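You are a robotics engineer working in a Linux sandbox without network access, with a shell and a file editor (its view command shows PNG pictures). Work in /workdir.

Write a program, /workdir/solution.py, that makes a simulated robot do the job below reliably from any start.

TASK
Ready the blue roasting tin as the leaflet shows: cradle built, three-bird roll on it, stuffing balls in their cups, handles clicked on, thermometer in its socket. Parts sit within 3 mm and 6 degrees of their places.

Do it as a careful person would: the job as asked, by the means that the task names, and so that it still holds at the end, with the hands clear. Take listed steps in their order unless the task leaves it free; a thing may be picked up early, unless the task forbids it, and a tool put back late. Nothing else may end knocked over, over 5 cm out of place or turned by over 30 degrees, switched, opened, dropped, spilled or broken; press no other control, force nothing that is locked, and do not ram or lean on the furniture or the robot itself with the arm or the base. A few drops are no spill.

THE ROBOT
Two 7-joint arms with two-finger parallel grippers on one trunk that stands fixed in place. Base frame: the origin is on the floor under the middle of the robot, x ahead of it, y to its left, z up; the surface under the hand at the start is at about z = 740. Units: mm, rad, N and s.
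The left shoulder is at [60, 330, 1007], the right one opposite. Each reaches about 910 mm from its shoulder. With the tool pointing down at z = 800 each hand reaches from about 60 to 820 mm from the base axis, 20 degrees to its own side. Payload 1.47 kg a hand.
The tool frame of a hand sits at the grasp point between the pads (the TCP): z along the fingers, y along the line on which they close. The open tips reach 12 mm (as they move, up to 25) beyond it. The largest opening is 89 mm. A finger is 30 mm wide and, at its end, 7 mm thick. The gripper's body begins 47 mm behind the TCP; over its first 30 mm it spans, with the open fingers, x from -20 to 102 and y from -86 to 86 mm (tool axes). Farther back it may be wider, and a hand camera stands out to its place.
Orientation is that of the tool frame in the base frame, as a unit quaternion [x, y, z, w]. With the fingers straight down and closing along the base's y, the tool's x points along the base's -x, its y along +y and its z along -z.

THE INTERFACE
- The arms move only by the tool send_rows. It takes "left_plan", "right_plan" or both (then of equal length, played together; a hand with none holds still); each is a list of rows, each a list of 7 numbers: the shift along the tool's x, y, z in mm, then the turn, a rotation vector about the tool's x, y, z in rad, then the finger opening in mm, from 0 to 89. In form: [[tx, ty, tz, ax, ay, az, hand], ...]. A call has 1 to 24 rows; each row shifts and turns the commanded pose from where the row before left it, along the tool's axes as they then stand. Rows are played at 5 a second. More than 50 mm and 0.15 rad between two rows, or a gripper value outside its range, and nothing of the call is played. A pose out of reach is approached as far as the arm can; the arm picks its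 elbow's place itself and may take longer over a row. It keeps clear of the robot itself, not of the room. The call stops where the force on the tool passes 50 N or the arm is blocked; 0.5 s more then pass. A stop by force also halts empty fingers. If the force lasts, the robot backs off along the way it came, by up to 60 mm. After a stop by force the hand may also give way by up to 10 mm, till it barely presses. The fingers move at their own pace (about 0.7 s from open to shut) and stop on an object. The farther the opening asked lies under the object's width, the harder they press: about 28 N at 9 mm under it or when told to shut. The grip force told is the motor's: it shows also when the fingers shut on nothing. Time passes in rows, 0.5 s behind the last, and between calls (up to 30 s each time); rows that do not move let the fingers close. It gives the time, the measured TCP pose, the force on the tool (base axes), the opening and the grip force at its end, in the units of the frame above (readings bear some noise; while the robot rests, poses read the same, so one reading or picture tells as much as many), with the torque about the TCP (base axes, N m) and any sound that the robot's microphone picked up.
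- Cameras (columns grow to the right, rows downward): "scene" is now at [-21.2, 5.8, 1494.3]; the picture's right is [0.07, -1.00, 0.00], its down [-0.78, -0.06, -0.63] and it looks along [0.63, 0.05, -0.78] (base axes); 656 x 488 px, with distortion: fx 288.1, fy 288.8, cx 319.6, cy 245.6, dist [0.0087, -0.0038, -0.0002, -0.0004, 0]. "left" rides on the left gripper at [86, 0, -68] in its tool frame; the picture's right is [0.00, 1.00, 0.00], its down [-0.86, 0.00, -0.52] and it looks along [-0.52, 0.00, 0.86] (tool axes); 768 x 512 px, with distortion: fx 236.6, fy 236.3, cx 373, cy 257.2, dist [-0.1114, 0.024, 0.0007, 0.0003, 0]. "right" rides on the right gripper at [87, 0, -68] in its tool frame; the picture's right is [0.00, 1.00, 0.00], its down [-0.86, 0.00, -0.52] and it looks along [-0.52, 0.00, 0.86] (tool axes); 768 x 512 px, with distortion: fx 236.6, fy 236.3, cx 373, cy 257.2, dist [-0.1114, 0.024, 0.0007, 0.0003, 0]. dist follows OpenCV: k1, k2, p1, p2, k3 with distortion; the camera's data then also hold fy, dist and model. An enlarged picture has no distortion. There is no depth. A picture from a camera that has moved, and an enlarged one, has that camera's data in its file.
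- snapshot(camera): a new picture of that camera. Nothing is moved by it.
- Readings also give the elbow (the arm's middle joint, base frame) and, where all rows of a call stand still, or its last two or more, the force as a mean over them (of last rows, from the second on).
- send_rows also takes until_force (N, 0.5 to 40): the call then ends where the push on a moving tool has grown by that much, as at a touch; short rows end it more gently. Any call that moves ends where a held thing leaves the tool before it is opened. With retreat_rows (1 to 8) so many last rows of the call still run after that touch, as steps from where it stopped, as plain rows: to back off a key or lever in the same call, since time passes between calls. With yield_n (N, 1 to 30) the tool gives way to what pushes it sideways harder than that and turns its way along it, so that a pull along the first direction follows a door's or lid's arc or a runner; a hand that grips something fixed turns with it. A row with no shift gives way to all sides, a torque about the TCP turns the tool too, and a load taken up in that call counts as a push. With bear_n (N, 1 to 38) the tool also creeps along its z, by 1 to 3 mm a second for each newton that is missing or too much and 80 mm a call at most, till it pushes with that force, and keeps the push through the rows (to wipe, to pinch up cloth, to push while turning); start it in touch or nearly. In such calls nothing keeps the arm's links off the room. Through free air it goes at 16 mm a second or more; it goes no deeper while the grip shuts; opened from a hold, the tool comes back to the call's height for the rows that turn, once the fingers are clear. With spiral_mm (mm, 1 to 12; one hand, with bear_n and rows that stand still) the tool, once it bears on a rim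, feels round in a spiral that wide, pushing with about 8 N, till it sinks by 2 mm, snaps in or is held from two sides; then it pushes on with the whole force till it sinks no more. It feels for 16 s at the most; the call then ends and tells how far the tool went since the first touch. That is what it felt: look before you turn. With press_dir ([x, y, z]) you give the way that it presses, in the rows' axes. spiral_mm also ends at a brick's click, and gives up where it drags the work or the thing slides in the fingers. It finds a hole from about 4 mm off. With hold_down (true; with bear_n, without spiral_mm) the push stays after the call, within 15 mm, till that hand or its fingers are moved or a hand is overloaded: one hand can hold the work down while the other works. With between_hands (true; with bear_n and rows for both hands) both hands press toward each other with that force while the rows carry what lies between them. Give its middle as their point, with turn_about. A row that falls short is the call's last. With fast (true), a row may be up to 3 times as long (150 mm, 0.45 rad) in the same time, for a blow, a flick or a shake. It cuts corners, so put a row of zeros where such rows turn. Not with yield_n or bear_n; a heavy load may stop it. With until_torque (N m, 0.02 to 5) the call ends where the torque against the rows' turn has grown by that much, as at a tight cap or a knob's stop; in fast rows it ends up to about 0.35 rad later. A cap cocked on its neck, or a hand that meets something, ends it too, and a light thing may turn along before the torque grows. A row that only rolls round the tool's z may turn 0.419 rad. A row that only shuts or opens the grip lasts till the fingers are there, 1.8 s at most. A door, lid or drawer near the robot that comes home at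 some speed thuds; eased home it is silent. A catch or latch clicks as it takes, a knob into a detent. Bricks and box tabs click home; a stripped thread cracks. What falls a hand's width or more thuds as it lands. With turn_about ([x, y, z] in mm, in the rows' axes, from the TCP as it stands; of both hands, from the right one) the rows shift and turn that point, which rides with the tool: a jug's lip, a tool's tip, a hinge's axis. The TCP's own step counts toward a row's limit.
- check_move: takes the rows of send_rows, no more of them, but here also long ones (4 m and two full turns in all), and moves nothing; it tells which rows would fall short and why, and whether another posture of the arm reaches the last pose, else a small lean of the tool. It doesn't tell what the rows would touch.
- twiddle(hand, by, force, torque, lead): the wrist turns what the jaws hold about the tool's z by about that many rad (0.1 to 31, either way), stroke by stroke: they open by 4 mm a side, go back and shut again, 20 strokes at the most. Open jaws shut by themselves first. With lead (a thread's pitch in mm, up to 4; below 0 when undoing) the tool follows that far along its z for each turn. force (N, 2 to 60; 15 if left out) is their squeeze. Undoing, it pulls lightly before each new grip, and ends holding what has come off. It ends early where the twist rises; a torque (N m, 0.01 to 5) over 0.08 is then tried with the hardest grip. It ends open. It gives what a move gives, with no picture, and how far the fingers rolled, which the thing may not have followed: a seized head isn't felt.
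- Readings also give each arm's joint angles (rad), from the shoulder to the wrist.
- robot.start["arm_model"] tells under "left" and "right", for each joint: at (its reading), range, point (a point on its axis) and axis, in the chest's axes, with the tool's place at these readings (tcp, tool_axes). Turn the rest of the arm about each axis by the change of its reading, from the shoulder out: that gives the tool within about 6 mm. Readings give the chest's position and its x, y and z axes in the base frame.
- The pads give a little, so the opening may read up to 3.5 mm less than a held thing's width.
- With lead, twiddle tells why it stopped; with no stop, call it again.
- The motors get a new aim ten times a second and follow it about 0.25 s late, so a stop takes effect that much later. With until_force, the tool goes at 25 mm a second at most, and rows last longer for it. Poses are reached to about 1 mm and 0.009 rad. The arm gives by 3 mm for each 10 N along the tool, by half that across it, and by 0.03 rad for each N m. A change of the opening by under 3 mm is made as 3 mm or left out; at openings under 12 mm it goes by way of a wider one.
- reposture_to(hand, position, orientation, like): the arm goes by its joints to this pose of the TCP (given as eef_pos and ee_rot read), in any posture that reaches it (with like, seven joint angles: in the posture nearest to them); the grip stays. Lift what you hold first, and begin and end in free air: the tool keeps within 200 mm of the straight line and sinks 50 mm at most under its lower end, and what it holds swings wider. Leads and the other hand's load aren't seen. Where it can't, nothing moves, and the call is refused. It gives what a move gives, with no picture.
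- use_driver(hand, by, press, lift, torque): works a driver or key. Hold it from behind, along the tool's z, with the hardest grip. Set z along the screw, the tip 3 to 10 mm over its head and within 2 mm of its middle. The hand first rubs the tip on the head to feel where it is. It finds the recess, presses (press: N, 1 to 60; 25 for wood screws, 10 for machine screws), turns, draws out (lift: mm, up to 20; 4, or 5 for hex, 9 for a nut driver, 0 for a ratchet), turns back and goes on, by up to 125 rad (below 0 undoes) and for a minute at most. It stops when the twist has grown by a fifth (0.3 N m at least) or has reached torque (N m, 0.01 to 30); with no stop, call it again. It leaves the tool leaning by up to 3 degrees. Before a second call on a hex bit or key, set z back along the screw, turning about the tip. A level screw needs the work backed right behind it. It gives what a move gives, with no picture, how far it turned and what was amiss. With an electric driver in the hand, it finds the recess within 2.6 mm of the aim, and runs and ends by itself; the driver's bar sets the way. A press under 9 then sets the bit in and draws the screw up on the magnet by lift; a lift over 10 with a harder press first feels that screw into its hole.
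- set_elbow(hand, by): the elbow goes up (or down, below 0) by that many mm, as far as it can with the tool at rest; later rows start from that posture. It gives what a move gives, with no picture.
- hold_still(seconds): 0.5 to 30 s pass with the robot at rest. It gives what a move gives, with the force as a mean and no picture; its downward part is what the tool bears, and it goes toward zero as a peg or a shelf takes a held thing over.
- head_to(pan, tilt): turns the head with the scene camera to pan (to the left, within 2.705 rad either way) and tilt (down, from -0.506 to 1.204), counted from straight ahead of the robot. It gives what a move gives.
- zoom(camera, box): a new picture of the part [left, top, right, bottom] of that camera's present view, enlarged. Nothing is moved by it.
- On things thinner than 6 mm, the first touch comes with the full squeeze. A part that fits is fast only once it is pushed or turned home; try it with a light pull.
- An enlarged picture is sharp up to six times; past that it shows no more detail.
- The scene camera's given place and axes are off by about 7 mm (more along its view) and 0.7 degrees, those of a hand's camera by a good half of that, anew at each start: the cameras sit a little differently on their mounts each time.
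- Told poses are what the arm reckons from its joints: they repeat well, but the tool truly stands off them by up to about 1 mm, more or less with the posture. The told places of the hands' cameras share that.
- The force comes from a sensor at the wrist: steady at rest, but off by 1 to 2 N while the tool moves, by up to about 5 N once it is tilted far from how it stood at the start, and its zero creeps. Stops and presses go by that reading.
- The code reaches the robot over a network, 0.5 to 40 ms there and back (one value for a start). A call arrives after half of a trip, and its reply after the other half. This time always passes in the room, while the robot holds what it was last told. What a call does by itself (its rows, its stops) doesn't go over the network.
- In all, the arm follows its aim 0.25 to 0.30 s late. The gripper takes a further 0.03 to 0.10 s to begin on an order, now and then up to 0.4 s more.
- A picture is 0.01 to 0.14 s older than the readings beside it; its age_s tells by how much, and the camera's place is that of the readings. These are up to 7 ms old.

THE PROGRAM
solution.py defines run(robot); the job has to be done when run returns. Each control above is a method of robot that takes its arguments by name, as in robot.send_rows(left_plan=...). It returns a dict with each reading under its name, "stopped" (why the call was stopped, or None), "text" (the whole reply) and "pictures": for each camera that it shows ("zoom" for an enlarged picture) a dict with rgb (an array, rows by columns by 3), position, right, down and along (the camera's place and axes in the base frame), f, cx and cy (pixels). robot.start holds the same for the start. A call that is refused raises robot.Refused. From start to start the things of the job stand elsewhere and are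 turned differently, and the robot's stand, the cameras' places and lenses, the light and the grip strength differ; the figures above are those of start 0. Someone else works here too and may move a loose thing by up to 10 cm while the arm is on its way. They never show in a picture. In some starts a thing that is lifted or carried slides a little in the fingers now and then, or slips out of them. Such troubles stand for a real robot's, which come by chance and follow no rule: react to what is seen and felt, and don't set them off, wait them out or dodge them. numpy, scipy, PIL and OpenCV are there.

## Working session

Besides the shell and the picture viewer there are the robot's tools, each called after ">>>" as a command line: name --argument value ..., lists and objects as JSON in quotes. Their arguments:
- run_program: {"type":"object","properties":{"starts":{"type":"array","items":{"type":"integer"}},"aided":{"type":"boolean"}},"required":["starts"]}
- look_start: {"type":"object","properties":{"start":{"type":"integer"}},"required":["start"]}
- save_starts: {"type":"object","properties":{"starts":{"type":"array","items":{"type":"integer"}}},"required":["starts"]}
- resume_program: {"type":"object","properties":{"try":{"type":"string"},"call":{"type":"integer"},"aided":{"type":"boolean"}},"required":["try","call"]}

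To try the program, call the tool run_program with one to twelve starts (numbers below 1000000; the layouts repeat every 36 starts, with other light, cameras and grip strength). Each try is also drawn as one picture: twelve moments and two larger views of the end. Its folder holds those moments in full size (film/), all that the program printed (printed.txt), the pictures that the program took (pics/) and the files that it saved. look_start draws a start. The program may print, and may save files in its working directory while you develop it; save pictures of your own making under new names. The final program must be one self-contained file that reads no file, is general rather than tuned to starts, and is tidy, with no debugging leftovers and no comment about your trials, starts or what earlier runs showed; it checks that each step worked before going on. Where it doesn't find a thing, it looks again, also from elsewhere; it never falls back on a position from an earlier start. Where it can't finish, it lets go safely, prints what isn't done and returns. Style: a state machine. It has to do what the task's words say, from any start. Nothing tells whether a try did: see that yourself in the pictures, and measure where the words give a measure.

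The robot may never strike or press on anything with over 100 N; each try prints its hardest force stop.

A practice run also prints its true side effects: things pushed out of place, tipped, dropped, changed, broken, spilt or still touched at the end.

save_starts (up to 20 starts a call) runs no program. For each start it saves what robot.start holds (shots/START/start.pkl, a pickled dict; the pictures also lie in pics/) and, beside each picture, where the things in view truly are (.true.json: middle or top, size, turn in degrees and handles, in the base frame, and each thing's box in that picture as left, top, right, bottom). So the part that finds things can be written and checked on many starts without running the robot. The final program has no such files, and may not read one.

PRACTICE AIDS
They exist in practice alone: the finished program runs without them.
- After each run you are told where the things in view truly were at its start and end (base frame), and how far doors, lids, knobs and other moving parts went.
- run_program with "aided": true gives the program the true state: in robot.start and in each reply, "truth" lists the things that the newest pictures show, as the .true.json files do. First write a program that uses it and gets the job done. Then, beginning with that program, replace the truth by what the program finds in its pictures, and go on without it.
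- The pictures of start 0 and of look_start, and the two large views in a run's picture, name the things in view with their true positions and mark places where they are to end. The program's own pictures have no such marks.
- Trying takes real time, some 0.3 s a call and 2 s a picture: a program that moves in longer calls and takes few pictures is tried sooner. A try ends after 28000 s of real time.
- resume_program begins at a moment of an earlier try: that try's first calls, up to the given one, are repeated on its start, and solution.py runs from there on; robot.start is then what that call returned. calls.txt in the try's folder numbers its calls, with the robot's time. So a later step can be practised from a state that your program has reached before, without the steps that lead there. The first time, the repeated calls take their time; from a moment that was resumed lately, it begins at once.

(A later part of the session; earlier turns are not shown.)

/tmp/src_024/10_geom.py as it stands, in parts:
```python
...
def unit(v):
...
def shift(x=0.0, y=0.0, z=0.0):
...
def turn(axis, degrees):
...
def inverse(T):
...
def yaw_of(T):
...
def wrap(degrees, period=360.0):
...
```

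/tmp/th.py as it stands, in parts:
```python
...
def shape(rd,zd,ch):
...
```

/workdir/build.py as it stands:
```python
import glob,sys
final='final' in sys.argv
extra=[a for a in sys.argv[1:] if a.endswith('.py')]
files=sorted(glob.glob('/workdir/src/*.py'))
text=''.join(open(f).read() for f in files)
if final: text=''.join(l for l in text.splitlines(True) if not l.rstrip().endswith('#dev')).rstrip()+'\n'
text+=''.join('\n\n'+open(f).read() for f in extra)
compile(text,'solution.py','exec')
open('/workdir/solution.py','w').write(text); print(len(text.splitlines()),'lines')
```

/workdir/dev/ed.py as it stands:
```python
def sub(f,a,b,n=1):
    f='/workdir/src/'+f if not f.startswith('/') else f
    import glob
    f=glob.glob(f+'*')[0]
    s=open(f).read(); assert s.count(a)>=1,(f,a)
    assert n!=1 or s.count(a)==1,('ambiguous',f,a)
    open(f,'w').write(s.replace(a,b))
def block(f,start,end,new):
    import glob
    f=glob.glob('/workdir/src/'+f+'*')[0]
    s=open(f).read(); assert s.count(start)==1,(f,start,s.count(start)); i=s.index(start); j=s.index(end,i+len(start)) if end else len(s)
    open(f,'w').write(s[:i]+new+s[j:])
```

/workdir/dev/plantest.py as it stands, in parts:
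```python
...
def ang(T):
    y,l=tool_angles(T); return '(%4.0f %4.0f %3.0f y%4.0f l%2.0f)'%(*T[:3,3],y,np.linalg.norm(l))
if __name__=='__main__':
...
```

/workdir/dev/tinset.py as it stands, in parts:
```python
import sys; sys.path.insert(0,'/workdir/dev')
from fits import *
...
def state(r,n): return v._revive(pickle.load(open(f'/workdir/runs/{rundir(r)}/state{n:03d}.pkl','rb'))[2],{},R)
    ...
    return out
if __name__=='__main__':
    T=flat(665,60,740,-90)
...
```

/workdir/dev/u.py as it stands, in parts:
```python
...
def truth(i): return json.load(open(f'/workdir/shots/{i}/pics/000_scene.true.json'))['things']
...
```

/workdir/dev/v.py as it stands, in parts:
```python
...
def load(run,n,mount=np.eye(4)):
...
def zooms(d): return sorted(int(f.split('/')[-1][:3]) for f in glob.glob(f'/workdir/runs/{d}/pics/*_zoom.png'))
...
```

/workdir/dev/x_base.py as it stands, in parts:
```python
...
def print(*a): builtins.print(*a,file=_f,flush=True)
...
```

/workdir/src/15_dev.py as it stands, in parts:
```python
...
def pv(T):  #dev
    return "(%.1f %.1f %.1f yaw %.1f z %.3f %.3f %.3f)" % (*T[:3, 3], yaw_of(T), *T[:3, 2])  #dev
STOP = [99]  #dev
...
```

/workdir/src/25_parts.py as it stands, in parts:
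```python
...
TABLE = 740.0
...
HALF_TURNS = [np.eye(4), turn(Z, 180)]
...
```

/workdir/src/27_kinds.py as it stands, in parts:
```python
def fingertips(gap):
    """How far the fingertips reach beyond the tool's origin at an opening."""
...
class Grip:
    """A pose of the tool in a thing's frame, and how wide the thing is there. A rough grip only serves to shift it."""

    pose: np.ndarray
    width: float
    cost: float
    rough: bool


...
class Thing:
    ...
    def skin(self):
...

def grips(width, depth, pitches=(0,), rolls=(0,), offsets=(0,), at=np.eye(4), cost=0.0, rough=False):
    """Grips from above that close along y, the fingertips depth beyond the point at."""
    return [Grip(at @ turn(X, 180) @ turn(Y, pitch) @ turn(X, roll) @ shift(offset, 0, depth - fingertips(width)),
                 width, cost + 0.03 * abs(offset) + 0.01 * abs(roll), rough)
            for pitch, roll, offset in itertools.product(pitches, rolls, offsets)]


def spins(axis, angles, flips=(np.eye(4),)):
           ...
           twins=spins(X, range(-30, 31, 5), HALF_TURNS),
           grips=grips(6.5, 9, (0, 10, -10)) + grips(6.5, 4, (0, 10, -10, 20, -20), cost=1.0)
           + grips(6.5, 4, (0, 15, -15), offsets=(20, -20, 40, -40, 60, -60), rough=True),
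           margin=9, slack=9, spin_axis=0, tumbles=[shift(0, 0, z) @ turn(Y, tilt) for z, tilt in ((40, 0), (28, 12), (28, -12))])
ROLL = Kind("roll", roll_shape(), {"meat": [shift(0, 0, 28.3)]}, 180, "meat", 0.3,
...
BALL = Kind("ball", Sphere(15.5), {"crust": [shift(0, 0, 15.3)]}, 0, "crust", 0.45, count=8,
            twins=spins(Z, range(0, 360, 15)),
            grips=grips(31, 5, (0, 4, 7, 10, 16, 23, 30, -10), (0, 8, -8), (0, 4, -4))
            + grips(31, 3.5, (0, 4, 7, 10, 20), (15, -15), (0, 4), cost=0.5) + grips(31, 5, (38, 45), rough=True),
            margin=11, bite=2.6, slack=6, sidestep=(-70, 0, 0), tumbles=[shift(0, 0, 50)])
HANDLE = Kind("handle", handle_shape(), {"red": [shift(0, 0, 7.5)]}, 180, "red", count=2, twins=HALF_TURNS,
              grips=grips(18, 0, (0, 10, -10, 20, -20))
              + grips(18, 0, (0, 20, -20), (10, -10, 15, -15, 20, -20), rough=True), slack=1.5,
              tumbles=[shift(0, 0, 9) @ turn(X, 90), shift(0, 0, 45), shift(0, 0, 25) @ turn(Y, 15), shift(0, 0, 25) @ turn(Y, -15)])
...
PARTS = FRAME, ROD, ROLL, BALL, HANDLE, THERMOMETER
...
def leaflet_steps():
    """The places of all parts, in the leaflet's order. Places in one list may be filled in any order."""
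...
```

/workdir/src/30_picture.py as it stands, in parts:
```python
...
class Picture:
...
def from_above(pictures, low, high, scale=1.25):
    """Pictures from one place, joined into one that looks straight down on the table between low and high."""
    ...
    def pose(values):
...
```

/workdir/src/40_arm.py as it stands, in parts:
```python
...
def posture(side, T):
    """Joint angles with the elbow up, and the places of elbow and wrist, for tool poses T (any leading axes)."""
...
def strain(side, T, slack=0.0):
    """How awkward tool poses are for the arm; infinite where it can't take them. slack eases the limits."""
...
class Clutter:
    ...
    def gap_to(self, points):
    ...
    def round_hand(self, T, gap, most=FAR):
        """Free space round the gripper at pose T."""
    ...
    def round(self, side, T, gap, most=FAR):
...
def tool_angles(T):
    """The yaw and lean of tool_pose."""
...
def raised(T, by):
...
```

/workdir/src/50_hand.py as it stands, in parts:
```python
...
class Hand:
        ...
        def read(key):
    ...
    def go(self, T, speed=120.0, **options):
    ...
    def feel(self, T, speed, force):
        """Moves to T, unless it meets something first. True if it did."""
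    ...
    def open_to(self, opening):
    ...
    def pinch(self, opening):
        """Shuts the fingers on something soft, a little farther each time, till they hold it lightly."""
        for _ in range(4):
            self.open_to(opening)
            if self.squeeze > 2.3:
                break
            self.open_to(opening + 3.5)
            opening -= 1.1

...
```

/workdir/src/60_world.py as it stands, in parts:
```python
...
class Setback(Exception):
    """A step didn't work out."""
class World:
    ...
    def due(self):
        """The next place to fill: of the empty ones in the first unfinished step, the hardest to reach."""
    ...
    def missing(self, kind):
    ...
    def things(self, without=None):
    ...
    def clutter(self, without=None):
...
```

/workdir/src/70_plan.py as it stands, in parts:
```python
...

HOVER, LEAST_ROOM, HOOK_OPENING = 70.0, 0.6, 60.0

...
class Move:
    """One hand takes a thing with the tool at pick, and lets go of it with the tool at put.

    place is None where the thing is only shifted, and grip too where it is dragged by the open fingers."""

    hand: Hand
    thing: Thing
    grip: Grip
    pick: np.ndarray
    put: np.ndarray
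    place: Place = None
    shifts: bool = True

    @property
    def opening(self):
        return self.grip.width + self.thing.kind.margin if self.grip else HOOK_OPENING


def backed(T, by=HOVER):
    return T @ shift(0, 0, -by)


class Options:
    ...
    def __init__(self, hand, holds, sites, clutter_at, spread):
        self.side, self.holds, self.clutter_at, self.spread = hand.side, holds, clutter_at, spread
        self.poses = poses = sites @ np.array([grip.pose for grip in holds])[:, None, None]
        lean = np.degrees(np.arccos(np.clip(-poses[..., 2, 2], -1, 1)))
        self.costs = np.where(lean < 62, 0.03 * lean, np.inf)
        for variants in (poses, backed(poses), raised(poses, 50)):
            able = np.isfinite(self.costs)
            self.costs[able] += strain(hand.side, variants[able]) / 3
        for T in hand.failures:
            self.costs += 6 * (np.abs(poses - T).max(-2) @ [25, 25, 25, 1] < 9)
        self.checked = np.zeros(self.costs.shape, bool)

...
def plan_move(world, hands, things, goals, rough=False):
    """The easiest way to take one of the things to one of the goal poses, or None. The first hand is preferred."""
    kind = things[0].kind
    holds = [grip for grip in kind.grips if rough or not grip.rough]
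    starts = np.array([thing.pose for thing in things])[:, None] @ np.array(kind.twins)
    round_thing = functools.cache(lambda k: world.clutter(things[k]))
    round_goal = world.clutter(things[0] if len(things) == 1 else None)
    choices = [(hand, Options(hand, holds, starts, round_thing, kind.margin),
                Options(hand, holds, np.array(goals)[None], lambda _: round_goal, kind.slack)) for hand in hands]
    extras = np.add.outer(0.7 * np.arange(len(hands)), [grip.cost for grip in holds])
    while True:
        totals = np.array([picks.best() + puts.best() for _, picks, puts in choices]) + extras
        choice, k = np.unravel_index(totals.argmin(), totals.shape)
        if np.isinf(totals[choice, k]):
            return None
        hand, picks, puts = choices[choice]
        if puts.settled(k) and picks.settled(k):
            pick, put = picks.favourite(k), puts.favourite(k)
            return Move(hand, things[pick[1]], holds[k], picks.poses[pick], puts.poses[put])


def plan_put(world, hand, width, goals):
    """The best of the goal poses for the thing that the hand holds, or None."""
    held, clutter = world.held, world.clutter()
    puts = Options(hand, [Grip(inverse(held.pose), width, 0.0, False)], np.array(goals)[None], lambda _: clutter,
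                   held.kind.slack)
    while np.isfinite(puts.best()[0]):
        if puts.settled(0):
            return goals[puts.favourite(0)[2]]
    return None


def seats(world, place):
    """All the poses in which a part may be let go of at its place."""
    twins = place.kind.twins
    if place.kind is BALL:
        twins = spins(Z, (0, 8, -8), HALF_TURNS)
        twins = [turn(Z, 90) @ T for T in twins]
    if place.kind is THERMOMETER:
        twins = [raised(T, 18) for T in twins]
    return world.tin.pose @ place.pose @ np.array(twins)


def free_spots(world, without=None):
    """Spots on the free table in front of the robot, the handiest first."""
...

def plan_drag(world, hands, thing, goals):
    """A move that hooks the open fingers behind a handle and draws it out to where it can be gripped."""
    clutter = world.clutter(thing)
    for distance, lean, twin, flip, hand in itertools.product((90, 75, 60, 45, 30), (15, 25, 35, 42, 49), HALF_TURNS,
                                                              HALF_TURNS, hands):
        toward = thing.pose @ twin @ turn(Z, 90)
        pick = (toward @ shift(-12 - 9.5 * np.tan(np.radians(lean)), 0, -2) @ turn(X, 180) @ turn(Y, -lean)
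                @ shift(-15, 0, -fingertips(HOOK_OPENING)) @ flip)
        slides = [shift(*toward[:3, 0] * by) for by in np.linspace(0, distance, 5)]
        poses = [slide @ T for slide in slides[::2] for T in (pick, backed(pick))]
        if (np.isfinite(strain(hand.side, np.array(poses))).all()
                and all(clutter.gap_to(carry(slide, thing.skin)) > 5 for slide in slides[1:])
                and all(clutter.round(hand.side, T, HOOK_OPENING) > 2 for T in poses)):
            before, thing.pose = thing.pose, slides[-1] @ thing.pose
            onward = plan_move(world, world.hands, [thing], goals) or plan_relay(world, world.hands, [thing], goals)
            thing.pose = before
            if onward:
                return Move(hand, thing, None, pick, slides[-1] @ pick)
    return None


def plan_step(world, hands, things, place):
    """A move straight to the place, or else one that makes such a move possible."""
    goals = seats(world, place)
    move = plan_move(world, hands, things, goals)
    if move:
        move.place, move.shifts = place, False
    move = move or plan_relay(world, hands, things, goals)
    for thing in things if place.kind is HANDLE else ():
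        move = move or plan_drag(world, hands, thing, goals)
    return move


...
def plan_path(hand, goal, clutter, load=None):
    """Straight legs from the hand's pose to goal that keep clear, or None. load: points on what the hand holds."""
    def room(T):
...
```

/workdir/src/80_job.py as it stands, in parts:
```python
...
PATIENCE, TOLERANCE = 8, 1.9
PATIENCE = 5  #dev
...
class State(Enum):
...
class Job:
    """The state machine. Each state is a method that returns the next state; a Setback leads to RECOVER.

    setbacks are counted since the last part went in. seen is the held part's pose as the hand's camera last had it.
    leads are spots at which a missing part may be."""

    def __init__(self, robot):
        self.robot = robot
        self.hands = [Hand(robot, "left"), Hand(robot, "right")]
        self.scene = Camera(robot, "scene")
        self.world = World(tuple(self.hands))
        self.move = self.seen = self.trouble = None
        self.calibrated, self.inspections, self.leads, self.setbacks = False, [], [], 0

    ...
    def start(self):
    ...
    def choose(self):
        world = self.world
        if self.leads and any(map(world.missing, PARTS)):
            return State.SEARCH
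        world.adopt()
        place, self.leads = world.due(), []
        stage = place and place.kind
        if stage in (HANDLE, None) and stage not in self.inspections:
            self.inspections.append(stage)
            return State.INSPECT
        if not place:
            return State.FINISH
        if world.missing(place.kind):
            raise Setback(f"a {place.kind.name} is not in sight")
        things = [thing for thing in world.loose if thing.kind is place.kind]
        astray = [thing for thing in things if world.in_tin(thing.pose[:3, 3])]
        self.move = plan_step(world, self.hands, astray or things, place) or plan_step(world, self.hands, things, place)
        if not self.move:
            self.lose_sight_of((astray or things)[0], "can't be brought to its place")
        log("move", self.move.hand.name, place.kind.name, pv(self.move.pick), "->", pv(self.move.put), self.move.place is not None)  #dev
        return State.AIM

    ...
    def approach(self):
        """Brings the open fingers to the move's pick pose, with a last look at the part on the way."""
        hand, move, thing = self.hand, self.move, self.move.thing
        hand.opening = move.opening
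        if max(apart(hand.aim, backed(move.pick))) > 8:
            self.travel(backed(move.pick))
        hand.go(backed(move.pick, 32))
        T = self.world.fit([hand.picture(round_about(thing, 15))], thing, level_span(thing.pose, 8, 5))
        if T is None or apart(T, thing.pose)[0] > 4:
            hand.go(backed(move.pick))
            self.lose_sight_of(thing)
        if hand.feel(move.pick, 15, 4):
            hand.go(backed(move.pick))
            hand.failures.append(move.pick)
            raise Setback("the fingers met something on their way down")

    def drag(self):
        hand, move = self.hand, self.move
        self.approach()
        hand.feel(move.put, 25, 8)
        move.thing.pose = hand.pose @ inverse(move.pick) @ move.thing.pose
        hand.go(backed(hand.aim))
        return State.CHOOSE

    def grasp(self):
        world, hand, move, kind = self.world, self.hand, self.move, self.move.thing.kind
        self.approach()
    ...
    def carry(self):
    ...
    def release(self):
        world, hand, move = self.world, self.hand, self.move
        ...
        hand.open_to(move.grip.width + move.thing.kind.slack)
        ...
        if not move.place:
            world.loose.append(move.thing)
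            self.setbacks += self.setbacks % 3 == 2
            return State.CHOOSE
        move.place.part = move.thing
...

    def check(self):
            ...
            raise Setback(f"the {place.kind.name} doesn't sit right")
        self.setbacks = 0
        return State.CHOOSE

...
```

```bash
cd /workdir; python3 - <<'EOF'
import sys; sys.path.insert(0,'dev')
from ed import *
sub('50','''            self.open_to(opening)
            if self.squeeze > 2.3:
''','''            self.open_to(opening)
            self.play([self.aim])
            if self.squeeze > 2.3:
''')
EOF
cat > dev/plantest2.py <<'EOF'
import sys; sys.path.insert(0,'/workdir/dev')
from tinset import *
v.log=lambda *a:None
def ang(T):
    y,l=tool_angles(T); return '(%4.0f %4.0f %3.0f y%4.0f l%2.0f)'%(*T[:3,3],y,np.linalg.norm(l))
def job_of(k):
    for r in sorted(glob.glob(f'/workdir/runs/0[2-9][0-9]_start{k}'),reverse=True):
        r=r.split('/')[-1]
        for n in range(4):
            try: j=state(r,n)
            except Exception as e: break
            if j.world.tin and not j.world.placed and not j.world.held and not any(j.world.missing(kd) for kd in PARTS[:5]):
                j.world.steps=leaflet_steps(); return j
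def play(w,hands,verbose=False,stop=None):
    for h in hands: h.aim=h.pose=h.gate
    out=[]
    for it in range(30):
        pl=w.due()
        if not pl or pl.kind is stop: break
        kind=pl.kind; t0=time.time(); things=[t for t in w.loose if t.kind is kind]
        if not things: out.append('no '+kind.name); break
        m=plan_step(w,hands,things,pl)
        if not m: out.append(kind.name+':NONE'); t=things[0]; out.append(str(t.pose[:3,3].round())+str((w.tin.pose@pl.pose)[:3,3].round())); w.loose.remove(t); pl.part=t; t.pose=w.tin.pose@pl.pose; continue
        t1=time.time(); h=m.hand; s=h.name[0]
        if h is not hands[0]:
            if plan_path(hands[0],hands[0].gate,w.clutter()) is None: s+='!park'
            hands[0].aim=hands[0].gate; hands.reverse()
        if not m.grip:
            h.opening=h.gap=60; s+='!to'*(plan_path(h,backed(m.pick),w.clutter()) is None); h.aim=backed(m.put); m.thing.pose=m.put@inverse(m.pick)@m.thing.pose; out.append(s+'>drag'); continue
        h.opening=h.gap=m.grip.width+kind.margin
        if plan_path(h,backed(m.pick),w.clutter()) is None: s+='!to'+ang(h.aim)+ang(backed(m.pick))
        w.loose.remove(m.thing); held=inverse(m.pick)@m.thing.pose; h.opening=h.gap=m.grip.width
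        h.aim=raised(m.pick,50)
        if plan_path(h,raised(m.put,50),w.clutter(),carry(held,kind.shape.skin[::2])) is None: s+='!carry'+ang(h.aim)+ang(raised(m.put,50))
        h.aim=backed(m.put); m.thing.pose=m.put@held
        if m.place: m.place.part=m.thing
        else: w.loose.append(m.thing); s+='>rest%d'%kind.grips.index(m.grip)
        if verbose: print(kind.name,s,ang(m.pick),ang(m.put),kind.grips.index(m.grip),'%.1f %.1f'%(t1-t0,time.time()-t1))
        out.append(s)
    return out
if __name__=='__main__':
  for k in [int(a) for a in sys.argv[1:] if a!='v']:
    j=job_of(k); T0=time.time()
    if not j: print(k,'none'); continue
    print(k,pv(j.world.tin.pose)[:28],' '.join(play(j.world,list(j.world.hands),'v' in sys.argv)),round(time.time()-T0),flush=True)
EOF
(python3 dev/plantest2.py 0 1 2 3 4 5 6 7 > /tmp/a.txt 2>&1 &  python3 dev/plantest2.py 8 9 10 11 12 13 14 15 > /tmp/b.txt 2>&1; wait); cat /tmp/a.txt /tmp/b.txt; python3 - <<'EOF'
import sys; sys.path.insert(0,'/workdir/dev')
from u import truth
for k in range(18):
    t=[t for t in truth(k) if 'tin' in t['name']][0]; print(k,t['centre'],t.get('turn'),end=' | ')
EOF
```

```text
0 (665.3 59.9 740.0 yaw -90.0  l l l l l l l r l r l l r r r r l l>rest9 l no thermometer 18
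1 (433.1 189.4 740.0 yaw -11.0 l l l l l l l l l l l l l l l r l l>rest7 l thermometer:NONE [ 935. -362.  761.][560. 165. 807.] 27
2 (563.8 60.1 740.0 yaw -90.0  l l l l l l l r r r r l l r r r l l>drag l no thermometer 17
3 (518.6 159.6 740.0 yaw 0.6 z l l l l l l l l l l l l l r r r l>rest5 l l>drag l no thermometer 26
4 (565.2 60.5 740.0 yaw -89.9  l l l l l l l r r r r l l r r r l l>rest9 l no thermometer 24
5 (543.2 62.6 740.0 yaw 89.6 z l l l l l l l r r r r l r r r r l>rest7 l l>drag l no thermometer 22
6 (613.8 108.3 740.0 yaw -89.8 l l l l l l l r r l l l l r r r l>rest7 l l>drag l no thermometer 27
7 (547.3 174.9 740.0 yaw -1.9  l l l l l l l l l l l l l l r r l l>rest5 l no thermometer 17
8 (615.3 61.1 740.0 yaw -89.8  l l l l l l l r r r l l r r r r l l>rest7 l r 19
9 (486.9 59.6 740.0 yaw 98.8 z l l l l l l l r r r r l l r r r l l>drag l r>rest27 l 28
10 (521.3 84.0 740.0 yaw -169.5 l l l l l l l r r r l l l r r r l l>drag l no thermometer 23
11 (666.4 110.3 740.0 yaw -89.8 l l l l l l l r ball:NONE [ 649. -178.  759.][752.  12. 759.] l l l l r r r>rest55 l l l>drag l>rest5 l no thermometer 25
12 (564.2 59.7 740.0 yaw -90.0  l l l l l l l r r r r l r r r r l handle:NONE [385. 473. 748.][564. 155. 827.] no thermometer 21
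13 (564.3 59.3 740.0 yaw -89.9  l l l l l l l r r r r l l r r r l l>drag l no thermometer 17
14 (615.5 60.9 740.0 yaw -89.6  l l l l l l l r r r l l r r r r>rest55 l l l no thermometer 20
15 (563.5 112.0 740.0 yaw -89.6 l l l l l l l r r r l l r r r r l l>drag l no thermometer 20
0 [665.0, 60.0, 758.0] None | 1 [434.0, 189.0, 758.0] None | 2 [565.0, 60.0, 758.0] None | 3 [519.0, 159.0, 758.0] None | 4 [565.0, 60.0, 758.0] None | 5 [543.0, 64.0, 758.0] None | 6 [615.0, 110.0, 758.0] None | 7 [546.0, 175.0, 758.0] None | 8 [615.0, 60.0, 758.0] None | 9 [488.0, 60.0, 758.0] None | 10 [522.0, 85.0, 758.0] None | 11 [665.0, 110.0, 758.0] None | 12 [565.0, 60.0, 758.0] None | 13 [565.0, 60.0, 758.0] None | 14 [615.0, 60.0, 758.0] None | 15 [565.0, 110.0, 758.0] None | 16 [582.0, 213.0, 758.0] None | 17 [521.0, 152.0, 758.0] None | 
```

```bash
cd /workdir; cat > /tmp/t1.py <<'EOF'
import sys; sys.path.insert(0,'/workdir/dev')
from plantest2 import *
j=job_of(11); w=j.world; play(w,list(w.hands),stop=BALL)
pl=w.due(); print((w.tin.pose@pl.pose)[:3,3]); cl=w.clutter(); res=[]
for h in w.hands:
  for up in (0,4,8,12):
    best=[]
    for g,(pi,ro,of) in zip(grips(31,4.5,range(-20,21,2),range(-28,29,4),(-8,-4,0,4,8)),itertools.product(range(-20,21,2),range(-28,29,4),(-8,-4,0,4,8))):
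        S=np.array([raised(w.tin.pose@pl.pose@turn(Z,a)@g.pose,up) for a in np.r_[90+np.array([-16,-8,0,8,16]),270+np.array([-16,-8,0,8,16])]])
        ok=np.isfinite(strain(h.side,S))&np.isfinite(strain(h.side,raised(S,40)))
        for T,a in zip(S[ok],np.array([-16,-8,0,8,16]*2)[ok]):
            r=cl.round_hand(T,37,5)
            if r>0: r=min(r,cl.round_hand(T,31,5),cl.round_hand(backed(T,20),37,5),cl.round_hand(raised(T,20),31,5))
            if r>0: best.append((round(r,1),pi,ro,of,a,round(posture(h.side,raised(T,50))[0][3],2),round(posture(h.side,T)[0][3],2)))
    print(h.name,up,len(best),sorted(best,reverse=True)[:5])
EOF
time python3 /tmp/t1.py | sed 's/np.float64//g; s/np.int64//g'; python3 - <<'EOF'
import pickle
s=pickle.load(open('/workdir/shots/0/start.pkl','rb'))
print([ (j['range']) for j in s['arm_model']['left']['joints']] if 'joints' in s['arm_model']['left'] else s['arm_model']['left'])
EOF
```

```text
[752.38  11.53 759.3 ]
left 0 4 [((0.5), 0, 16, 0, (16), (0.67), (0.7)), ((0.5), 0, -16, 0, (16), (0.67), (0.7)), ((0.4), 2, -16, 0, (8), (0.65), (0.69)), ((0.1), 6, -16, 4, (0), (0.73), (0.76))]
left 4 51 [((2.9), 0, -20, 0, (8), (0.66), (0.69)), ((1.6), 4, -20, 4, (0), (0.68), (0.71)), ((1.4), 2, -24, 0, (8), (0.9), (0.9)), ((1.4), 2, -24, 0, (0), (0.7), (0.72)), ((1.4), 2, -24, -4, (0), (0.77), (0.78))]
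left 8 317 [((5.0), 4, -24, 0, (0), (0.82), (0.84)), ((5.0), 4, -24, -4, (0), (0.87), (0.89)), ((5.0), 4, -24, -4, (-8), (0.65), (0.68)), ((5.0), 2, -24, 0, (0), (0.69), (0.72)), ((4.8), 2, -20, -4, (0), (0.66), (0.7))]
left 12 724 [((5.0), 8, -20, 0, (0), (0.96), (0.97)), ((5.0), 6, -12, 0, (0), (0.67), (0.72)), ((5.0), 6, -16, 0, (0), (0.78), (0.82)), ((5.0), 6, -20, 0, (8), (0.98), (0.99)), ((5.0), 6, -20, 0, (0), (0.86), (0.89))]
right 0 2 [((0.1), 6, 16, 4, (-8), (0.71), (0.74)), ((0.1), -6, -16, -4, (-8), (0.71), (0.74))]
right 4 100 [((2.8), 4, 20, -4, (0), (0.66), (0.69)), ((2.8), 2, -20, 8, (-16), (0.7), (0.73)), ((2.8), -2, 20, -8, (-16), (0.7), (0.73)), ((2.2), 2, 20, -4, (-8), (0.72), (0.74)), ((2.2), 2, 20, -8, (-8), (0.78), (0.8))]
right 8 404 [((5.0), 6, 20, 0, (0), (0.74), (0.77)), ((5.0), 4, 24, 0, (0), (0.69), (0.71)), ((5.0), 4, 24, -4, (0), (0.76), (0.78)), ((5.0), 4, 24, -4, (-8), (0.93), (0.94)), ((5.0), 4, 20, -4, (0), (0.66), (0.69))]
right 12 612 [((5.0), 10, 24, 4, (-16), (1.15), (1.15)), ((5.0), 8, 28, 4, (-16), (1.16), (1.15)), ((5.0), 8, 28, 0, (-8), (1.09), (1.09)), ((5.0), 8, 28, 0, (-16), (1.19), (1.18)), ((5.0), 8, 24, 4, (-16), (1.1), (1.1))]
{'at': [-0.79954, -0.60319, 0.09844, 2.13349, 0.05672, 1.60815, 2.42374], 'range': [[-3.05433, 3.05433], [-2.02458, 2.05949], [-3.05433, 3.05433], [-0.05236, 3.15905], [-3.05433, 3.05433], [-1.65806, 3.10669], [-3.05433, 3.05433]], 'point': [[60.0, 330.0, 0.0], [60.0, 330.0, 0.0], [-55.8, 210.8, 241.3], [-22.2, 238.1, 270.9], [236.6, 457.6, 361.3], [236.6, 457.6, 361.3], [294.0, 507.5, 264.4]], 'axis': [[0.0, 0.0, -1.0], [-0.7171, 0.697, 0.0], [0.3954, 0.4068, -0.8235], [-0.6572, 0.7517, 0.0557], [-0.7537, -0.6561, -0.0382], [-0.6566, 0.7543, -0.001], [-0.0013, 0.0002, 1.0]], 'slides': [False, False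, False, False, False, False, False], 'tcp': [294.2, 507.5, 114.6], 'tool_axes': [[-1.0, 0.0016, -0.0013], [0.0016, 1.0, -0.0002], [0.0013, -0.0002, -1.0]]}
real	0m40.519s
user	0m40.551s
sys	0m0.108s
```

```bash
cd /workdir; cat > /tmp/t2.py <<'EOF'
import sys; sys.path.insert(0,'/workdir/dev')
from plantest2 import *
for k in range(16):
    j=job_of(k); w=j.world
    print(k,'room',w.room.pose[:2,3].round(),[ (t.pose[:2,3]-w.room.pose[:2,3]).round().tolist()+[round(wrap(yaw_of(t.pose),180))] for t in w.loose if t.kind is HANDLE])
j=job_of(12); w=j.world
r=sorted(glob.glob('/workdir/runs/026_start12'))[0].split('/')[-1]
p=from_above([load(r+'/',n) for n in zooms(r)[:6]],(120,-560),(1000,700))
Image.fromarray(p.rgb[:,:1100]).resize((800,800)).save('/workdir/m1.png')
EOF
python3 /tmp/t2.py
```

```text
0 room [280. 516.] [[222.0, -91.0, 16], [309.0, -145.0, 2]]
1 room [180. 619.] [[318.0, -91.0, 12], [322.0, -145.0, 0]]
2 room [178. 516.] [[189.0, -50.0, -8], [249.0, -117.0, -15]]
3 room [179. 614.] [[278.0, -111.0, -5], [215.0, -51.0, 13]]
4 room [173. 526.] [[275.0, -100.0, -8], [332.0, -146.0, 0]]
5 room [183. 512.] [[303.0, -108.0, -2], [267.0, -63.0, -1]]
6 room [228. 564.] [[272.0, -55.0, -15], [318.0, -108.0, -1]]
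7 room [235. 664.] [[197.0, -307.0, -2], [292.0, -102.0, 14]]
8 room [230. 517.] [[298.0, -105.0, -7], [143.0, -138.0, -24]]
9 room [229. 516.] [[321.0, -127.0, -8], [325.0, -48.0, 0]]
10 room [185. 559.] [[270.0, -128.0, -6], [160.0, -69.0, 12]]
11 room [276. 575.] [[163.0, -130.0, 61], [328.0, -53.0, -7]]
12 room [185. 509.] [[311.0, -124.0, -17], [199.0, -37.0, 14]]
13 room [174. 521.] [[222.0, -154.0, 2], [183.0, -71.0, -12]]
14 room [229. 518.] [[240.0, -378.0, -87], [128.0, -213.0, -47]]
15 room [178. 570.] [[302.0, -77.0, -22], [257.0, -148.0, -2]]
```

View /workdir/m1.png

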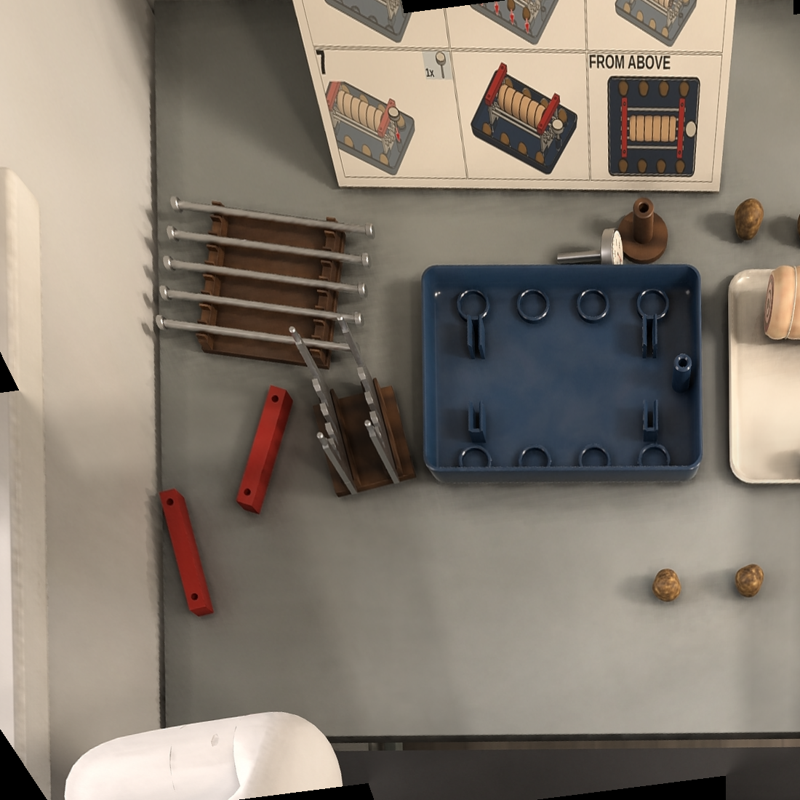

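```bash
cd /workdir; cat dev/ed.py; python3 - <<'EOF'
import sys; sys.path.insert(0,'dev')
from ed import *
sub('27','''    """A pose of the tool in a thing's frame, and how wide the thing is there. A rough grip only serves to shift it."""
''','''    """A pose of the tool in a thing's frame, and how wide the thing is there. A rough grip only serves to shift it.

    The fingers go deeper by sink unless they touch the floor first, as their rounded ends would squeeze a thin thing out."""
''')
sub('27','''    cost: float
    rough: bool
''','''    cost: float = 0.0
    rough: bool = False
    sink: float = 0.0
''')
sub('27','cost=0.0, rough=False):','cost=0.0, rough=False, sink=0.0):')
sub('27','0.01 * abs(roll), rough)','0.01 * abs(roll), rough, sink)')
sub('27','''           grips=grips(6.5, 9, (0, 10, -10)) + grips(6.5, 4, (0, 10, -10, 20, -20), cost=1.0)
           + grips(6.5, 4, (0, 15, -15), offsets=(20, -20, 40, -40, 60, -60), rough=True),
''','''           grips=grips(6.5, 7, (0, 10, -10), sink=1.5) + grips(6.5, 4.5, (0, 10, -10, 20, -20), cost=2.0, sink=3)
           + grips(6.5, 4.5, (0, 15, -15), offsets=(20, -20, 40, -40, 60, -60), rough=True, sink=3)
           + grips(6.5, 2, (10, -10), offsets=(0, 40, -40), cost=3.0, rough=True, sink=3),
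''')
sub('27','''grips(31, 3.5, (0, 4, 7, 10, 20), (15, -15), (0, 4), cost=0.5)''','''grips(31, 3.5, (0, 4, 7, 10, 20), (15, -15, 21, -21), (0, 4), cost=0.5)''')
sub('27','''              + grips(18, 0, (0, 20, -20), (10, -10, 15, -15, 20, -20), rough=True), slack=1.5,''',
'''              + grips(18, 0, (0, 20, -20), (10, -10), rough=True, sink=3)
              + grips(18, 0, (0, 20, -20, 35, -35), offsets=(40, -40), cost=1.0, rough=True), slack=1.5,''')
sub('70','''Grip(inverse(held.pose), width, 0.0, False)''','''Grip(inverse(held.pose), width)''')
sub('70','''        self.costs = np.where(lean < 62, 0.03 * lean, np.inf)
''','''        heights = sites[..., 2, 3] - sites[..., 2, 3].min(-1, keepdims=True)
        self.costs = np.where(lean < 62, 0.03 * lean + 0.5 * heights, np.inf)
''')
sub('70','''        twins = spins(Z, (0, 8, -8), HALF_TURNS)
        twins = [turn(Z, 90) @ T for T in twins]
''','''        twins = [raised(T, by) for T in spins(Z, (90, 98, 82), HALF_TURNS) for by in (0, 5, 9)]
''')
sub('70','''HOVER, LEAST_ROOM, HOOK_OPENING = 70.0, 0.6, 60.0''','''HOVER, LEAST_ROOM = 70.0, 0.6''')
block('70','''    place is None where''','''def backed''','''    place is None where the thing is only shifted, and grip too where the fingers, open by opening, only drag it."""

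    hand: Hand
    thing: Thing
    grip: Grip
    opening: float
    pick: np.ndarray
    put: np.ndarray
    place: Place = None
    shifts: bool = True


''')
sub('70','''holds[k], picks.poses[pick], puts.poses[put])''','''holds[k], holds[k].width + kind.margin, picks.poses[pick], puts.poses[put])''')
block('70','''def plan_drag''','''def plan_step''','''def plan_drag(world, hands, thing):
    """A move that hooks the fingers behind a handle, at its middle or else at one end, and draws it toward free room."""
    clutter, inward = world.clutter(thing), unit((*free_spots(world)[0], TABLE) - thing.pose[:3, 3])
    hooks = [(0, 60, distance) for distance in (90, 75, 60, 45, 30)] + [(along, 4, 35) for along in (20, -20, 48, -48)]
    for (along, opening, distance), lean, twin, flip, hand in itertools.product(hooks, (15, 25, 35, 42, 49), HALF_TURNS,
                                                                                HALF_TURNS, hands):
        toward = thing.pose @ twin @ turn(Z, 90)
        pick = (toward @ shift(-12 - 9.5 * np.tan(np.radians(lean)), along, -2) @ turn(X, 180) @ turn(Y, -lean)
                @ shift(-15, 0, -fingertips(opening)) @ flip)
        slides = [shift(*toward[:3, 0] * by) for by in np.linspace(0, distance, 5)]
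        poses = [slide @ T for slide in slides[::2] for T in (pick, backed(pick))]
        if (toward[:3, 0] @ inward > 0.2 and np.isfinite(strain(hand.side, np.array(poses))).all()
                and all(clutter.gap_to(carry(slide, thing.skin)) > 5 for slide in slides[1:])
                and all(clutter.round(hand.side, T, opening) > 2 for T in poses)):
            return Move(hand, thing, None, opening, pick, slides[-1] @ pick)
    return None


''')
sub('70','plan_drag(world, hands, thing, goals)\n    return move','plan_drag(world, hands, thing)\n    return move')
sub('80','''        move.thing.pose = hand.pose @ inverse(move.pick) @ move.thing.pose
        hand.go(backed(hand.aim))
        return State.CHOOSE
''','''        hand.go(backed(hand.aim))
        self.world.loose.remove(move.thing)
        self.shifts += 1
        return State.SURVEY
''')
sub('80','''            world.loose.append(move.thing)
            self.setbacks +=''','''            world.loose.append(move.thing)
            self.shifts += 1
            self.setbacks +=''')
sub('80','''        self.setbacks = 0
        return State.CHOOSE''','''        self.setbacks = self.shifts = 0
        return State.CHOOSE''')
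sub('80','''self.calibrated, self.inspections, self.leads, self.setbacks = False, [], [], 0''','''self.calibrated, self.inspections, self.leads, self.setbacks, self.shifts = False, [], [], 0, 0''')
sub('80','''    setbacks are counted since the last part went in.''','''    setbacks, and shifts of parts on the table, are counted since the last part went in.''')
sub('80','''        things = [thing for thing in world.loose if thing.kind is place.kind]
''','''        if self.shifts > PATIENCE:
            raise Setback(f"shifting the {place.kind.name} doesn't bring it within reach")
        things = [thing for thing in world.loose if thing.kind is place.kind]
''')
sub('80','''        if hand.feel(move.pick, 15, 4):
''','''        if hand.feel(move.pick, 15, 4) and hand.pose[2, 3] > move.pick[2, 3] + 1.5:
''')
sub('80','''        self.approach()
        (hand.pinch''','''        self.approach()
        if move.grip.sink and not hand.stopped:
            hand.feel(backed(move.pick, -move.grip.sink), 3, 1.5)
        (hand.pinch''')
s=open('dev/plantest2.py').read()
s=s.replace("""h.opening=h.gap=60; s+=""","""h.opening=h.gap=m.opening; s+=""").replace("""m.thing.pose=m.put@inverse(m.pick)@m.thing.pose; out.append(s+'>drag'); continue""",
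"""a=carry(inverse(m.thing.pose),m.pick[:3,3])[0]; d=carry(inverse(m.thing.pose),m.put[:3,3])[1]-carry(inverse(m.thing.pose),m.pick[:3,3])[1]; piv=-33**2/a if abs(a)>5 else 0
            m.thing.pose=m.put@inverse(m.pick)@m.thing.pose if not piv else m.thing.pose@shift(piv)@turn(Z,np.degrees(np.arctan(d/(a-piv))))@shift(-piv); out.append(s+'>drag(%.0f,%.0f)'%(a,d)); continue""")
open('dev/plantest2.py','w').write(s)
EOF
(python3 dev/plantest2.py 0 1 2 3 4 5 6 7 > /tmp/a.txt 2>&1 &  python3 dev/plantest2.py 8 9 10 11 12 13 14 15 > /tmp/b.txt 2>&1; wait); cat /tmp/a.txt /tmp/b.txt
```

```text
def sub(f,a,b,n=1):
    f='/workdir/src/'+f if not f.startswith('/') else f
    import glob
    f=glob.glob(f+'*')[0]
    s=open(f).read(); assert s.count(a)>=1,(f,a)
    assert n!=1 or s.count(a)==1,('ambiguous',f,a)
    open(f,'w').write(s.replace(a,b))
def block(f,start,end,new):
    import glob
    f=glob.glob('/workdir/src/'+f+'*')[0]
    s=open(f).read(); assert s.count(start)==1,(f,start,s.count(start)); i=s.index(start); j=s.index(end,i+len(start)) if end else len(s)
    open(f,'w').write(s[:i]+new+s[j:])
0 (665.3 59.9 740.0 yaw -90.0  l l l l l l l r l r l l r r r r l l>drag(0,-60) l no thermometer 15
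1 (433.1 189.4 740.0 yaw -11.0 l l l l l l l l l l l l l l l r l l>drag(0,-60) l thermometer:NONE [ 935. -362.  761.][560. 165. 807.] 22
2 (563.8 60.1 740.0 yaw -90.0  l l l l l l l r r r r l l r r r l l>drag(0,90) l no thermometer 14
3 (518.6 159.6 740.0 yaw 0.6 z l l l l l l l l l l l l l r r r l>rest5 l l>drag(0,-90) l no thermometer 22
4 (565.2 60.5 740.0 yaw -89.9  l l l l l l l r r r r l l r r r l l>drag(-0,45) l no thermometer 21
5 (543.2 62.6 740.0 yaw 89.6 z l l l l l l l r r r r l r r r r l>drag(0,30) l l>drag(-0,-75) l no thermometer 20
6 (613.8 108.3 740.0 yaw -89.8 l l l l l l l r r l l l l r r r l>rest5 l l>drag(-0,90) l no thermometer 26
7 (547.3 174.9 740.0 yaw -1.9  l l l l l l l l l l l l l l r r l l>rest5 l no thermometer 15
8 (615.3 61.1 740.0 yaw -89.8  l l l l l l l r r r l l r r r r l l>drag(0,60) l r 16
9 (486.9 59.6 740.0 yaw 98.8 z l l l l l l l r r r r l l r r r l l>drag(-0,-90) l r>rest27 l 22
10 (521.3 84.0 740.0 yaw -169.5 l l l l l l l r r r l l l r r r l l>drag(0,-90) l no thermometer 20
11 (666.4 110.3 740.0 yaw -89.8 l l l l l l l r r l l l l r r r l l>drag(0,60) l>rest5 l no thermometer 18
12 (564.2 59.7 740.0 yaw -90.0  l l l l l l l r r r r l r r r r l l>drag(-20,-35) l>drag(0,-90) l>rest5 l no thermometer 19
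13 (564.3 59.3 740.0 yaw -89.9  l l l l l l l r r r r l l r r r l l>drag(0,90) l no thermometer 14
14 (615.5 60.9 740.0 yaw -89.6  l l l l l l l r r r l l r r r r r l no thermometer 16
15 (563.5 112.0 740.0 yaw -89.6 l l l l l l l r r r l l r r r r l l>drag(0,75) l no thermometer 17
```

```bash
cd /workdir; python3 build.py
```

```text
2307 lines
```

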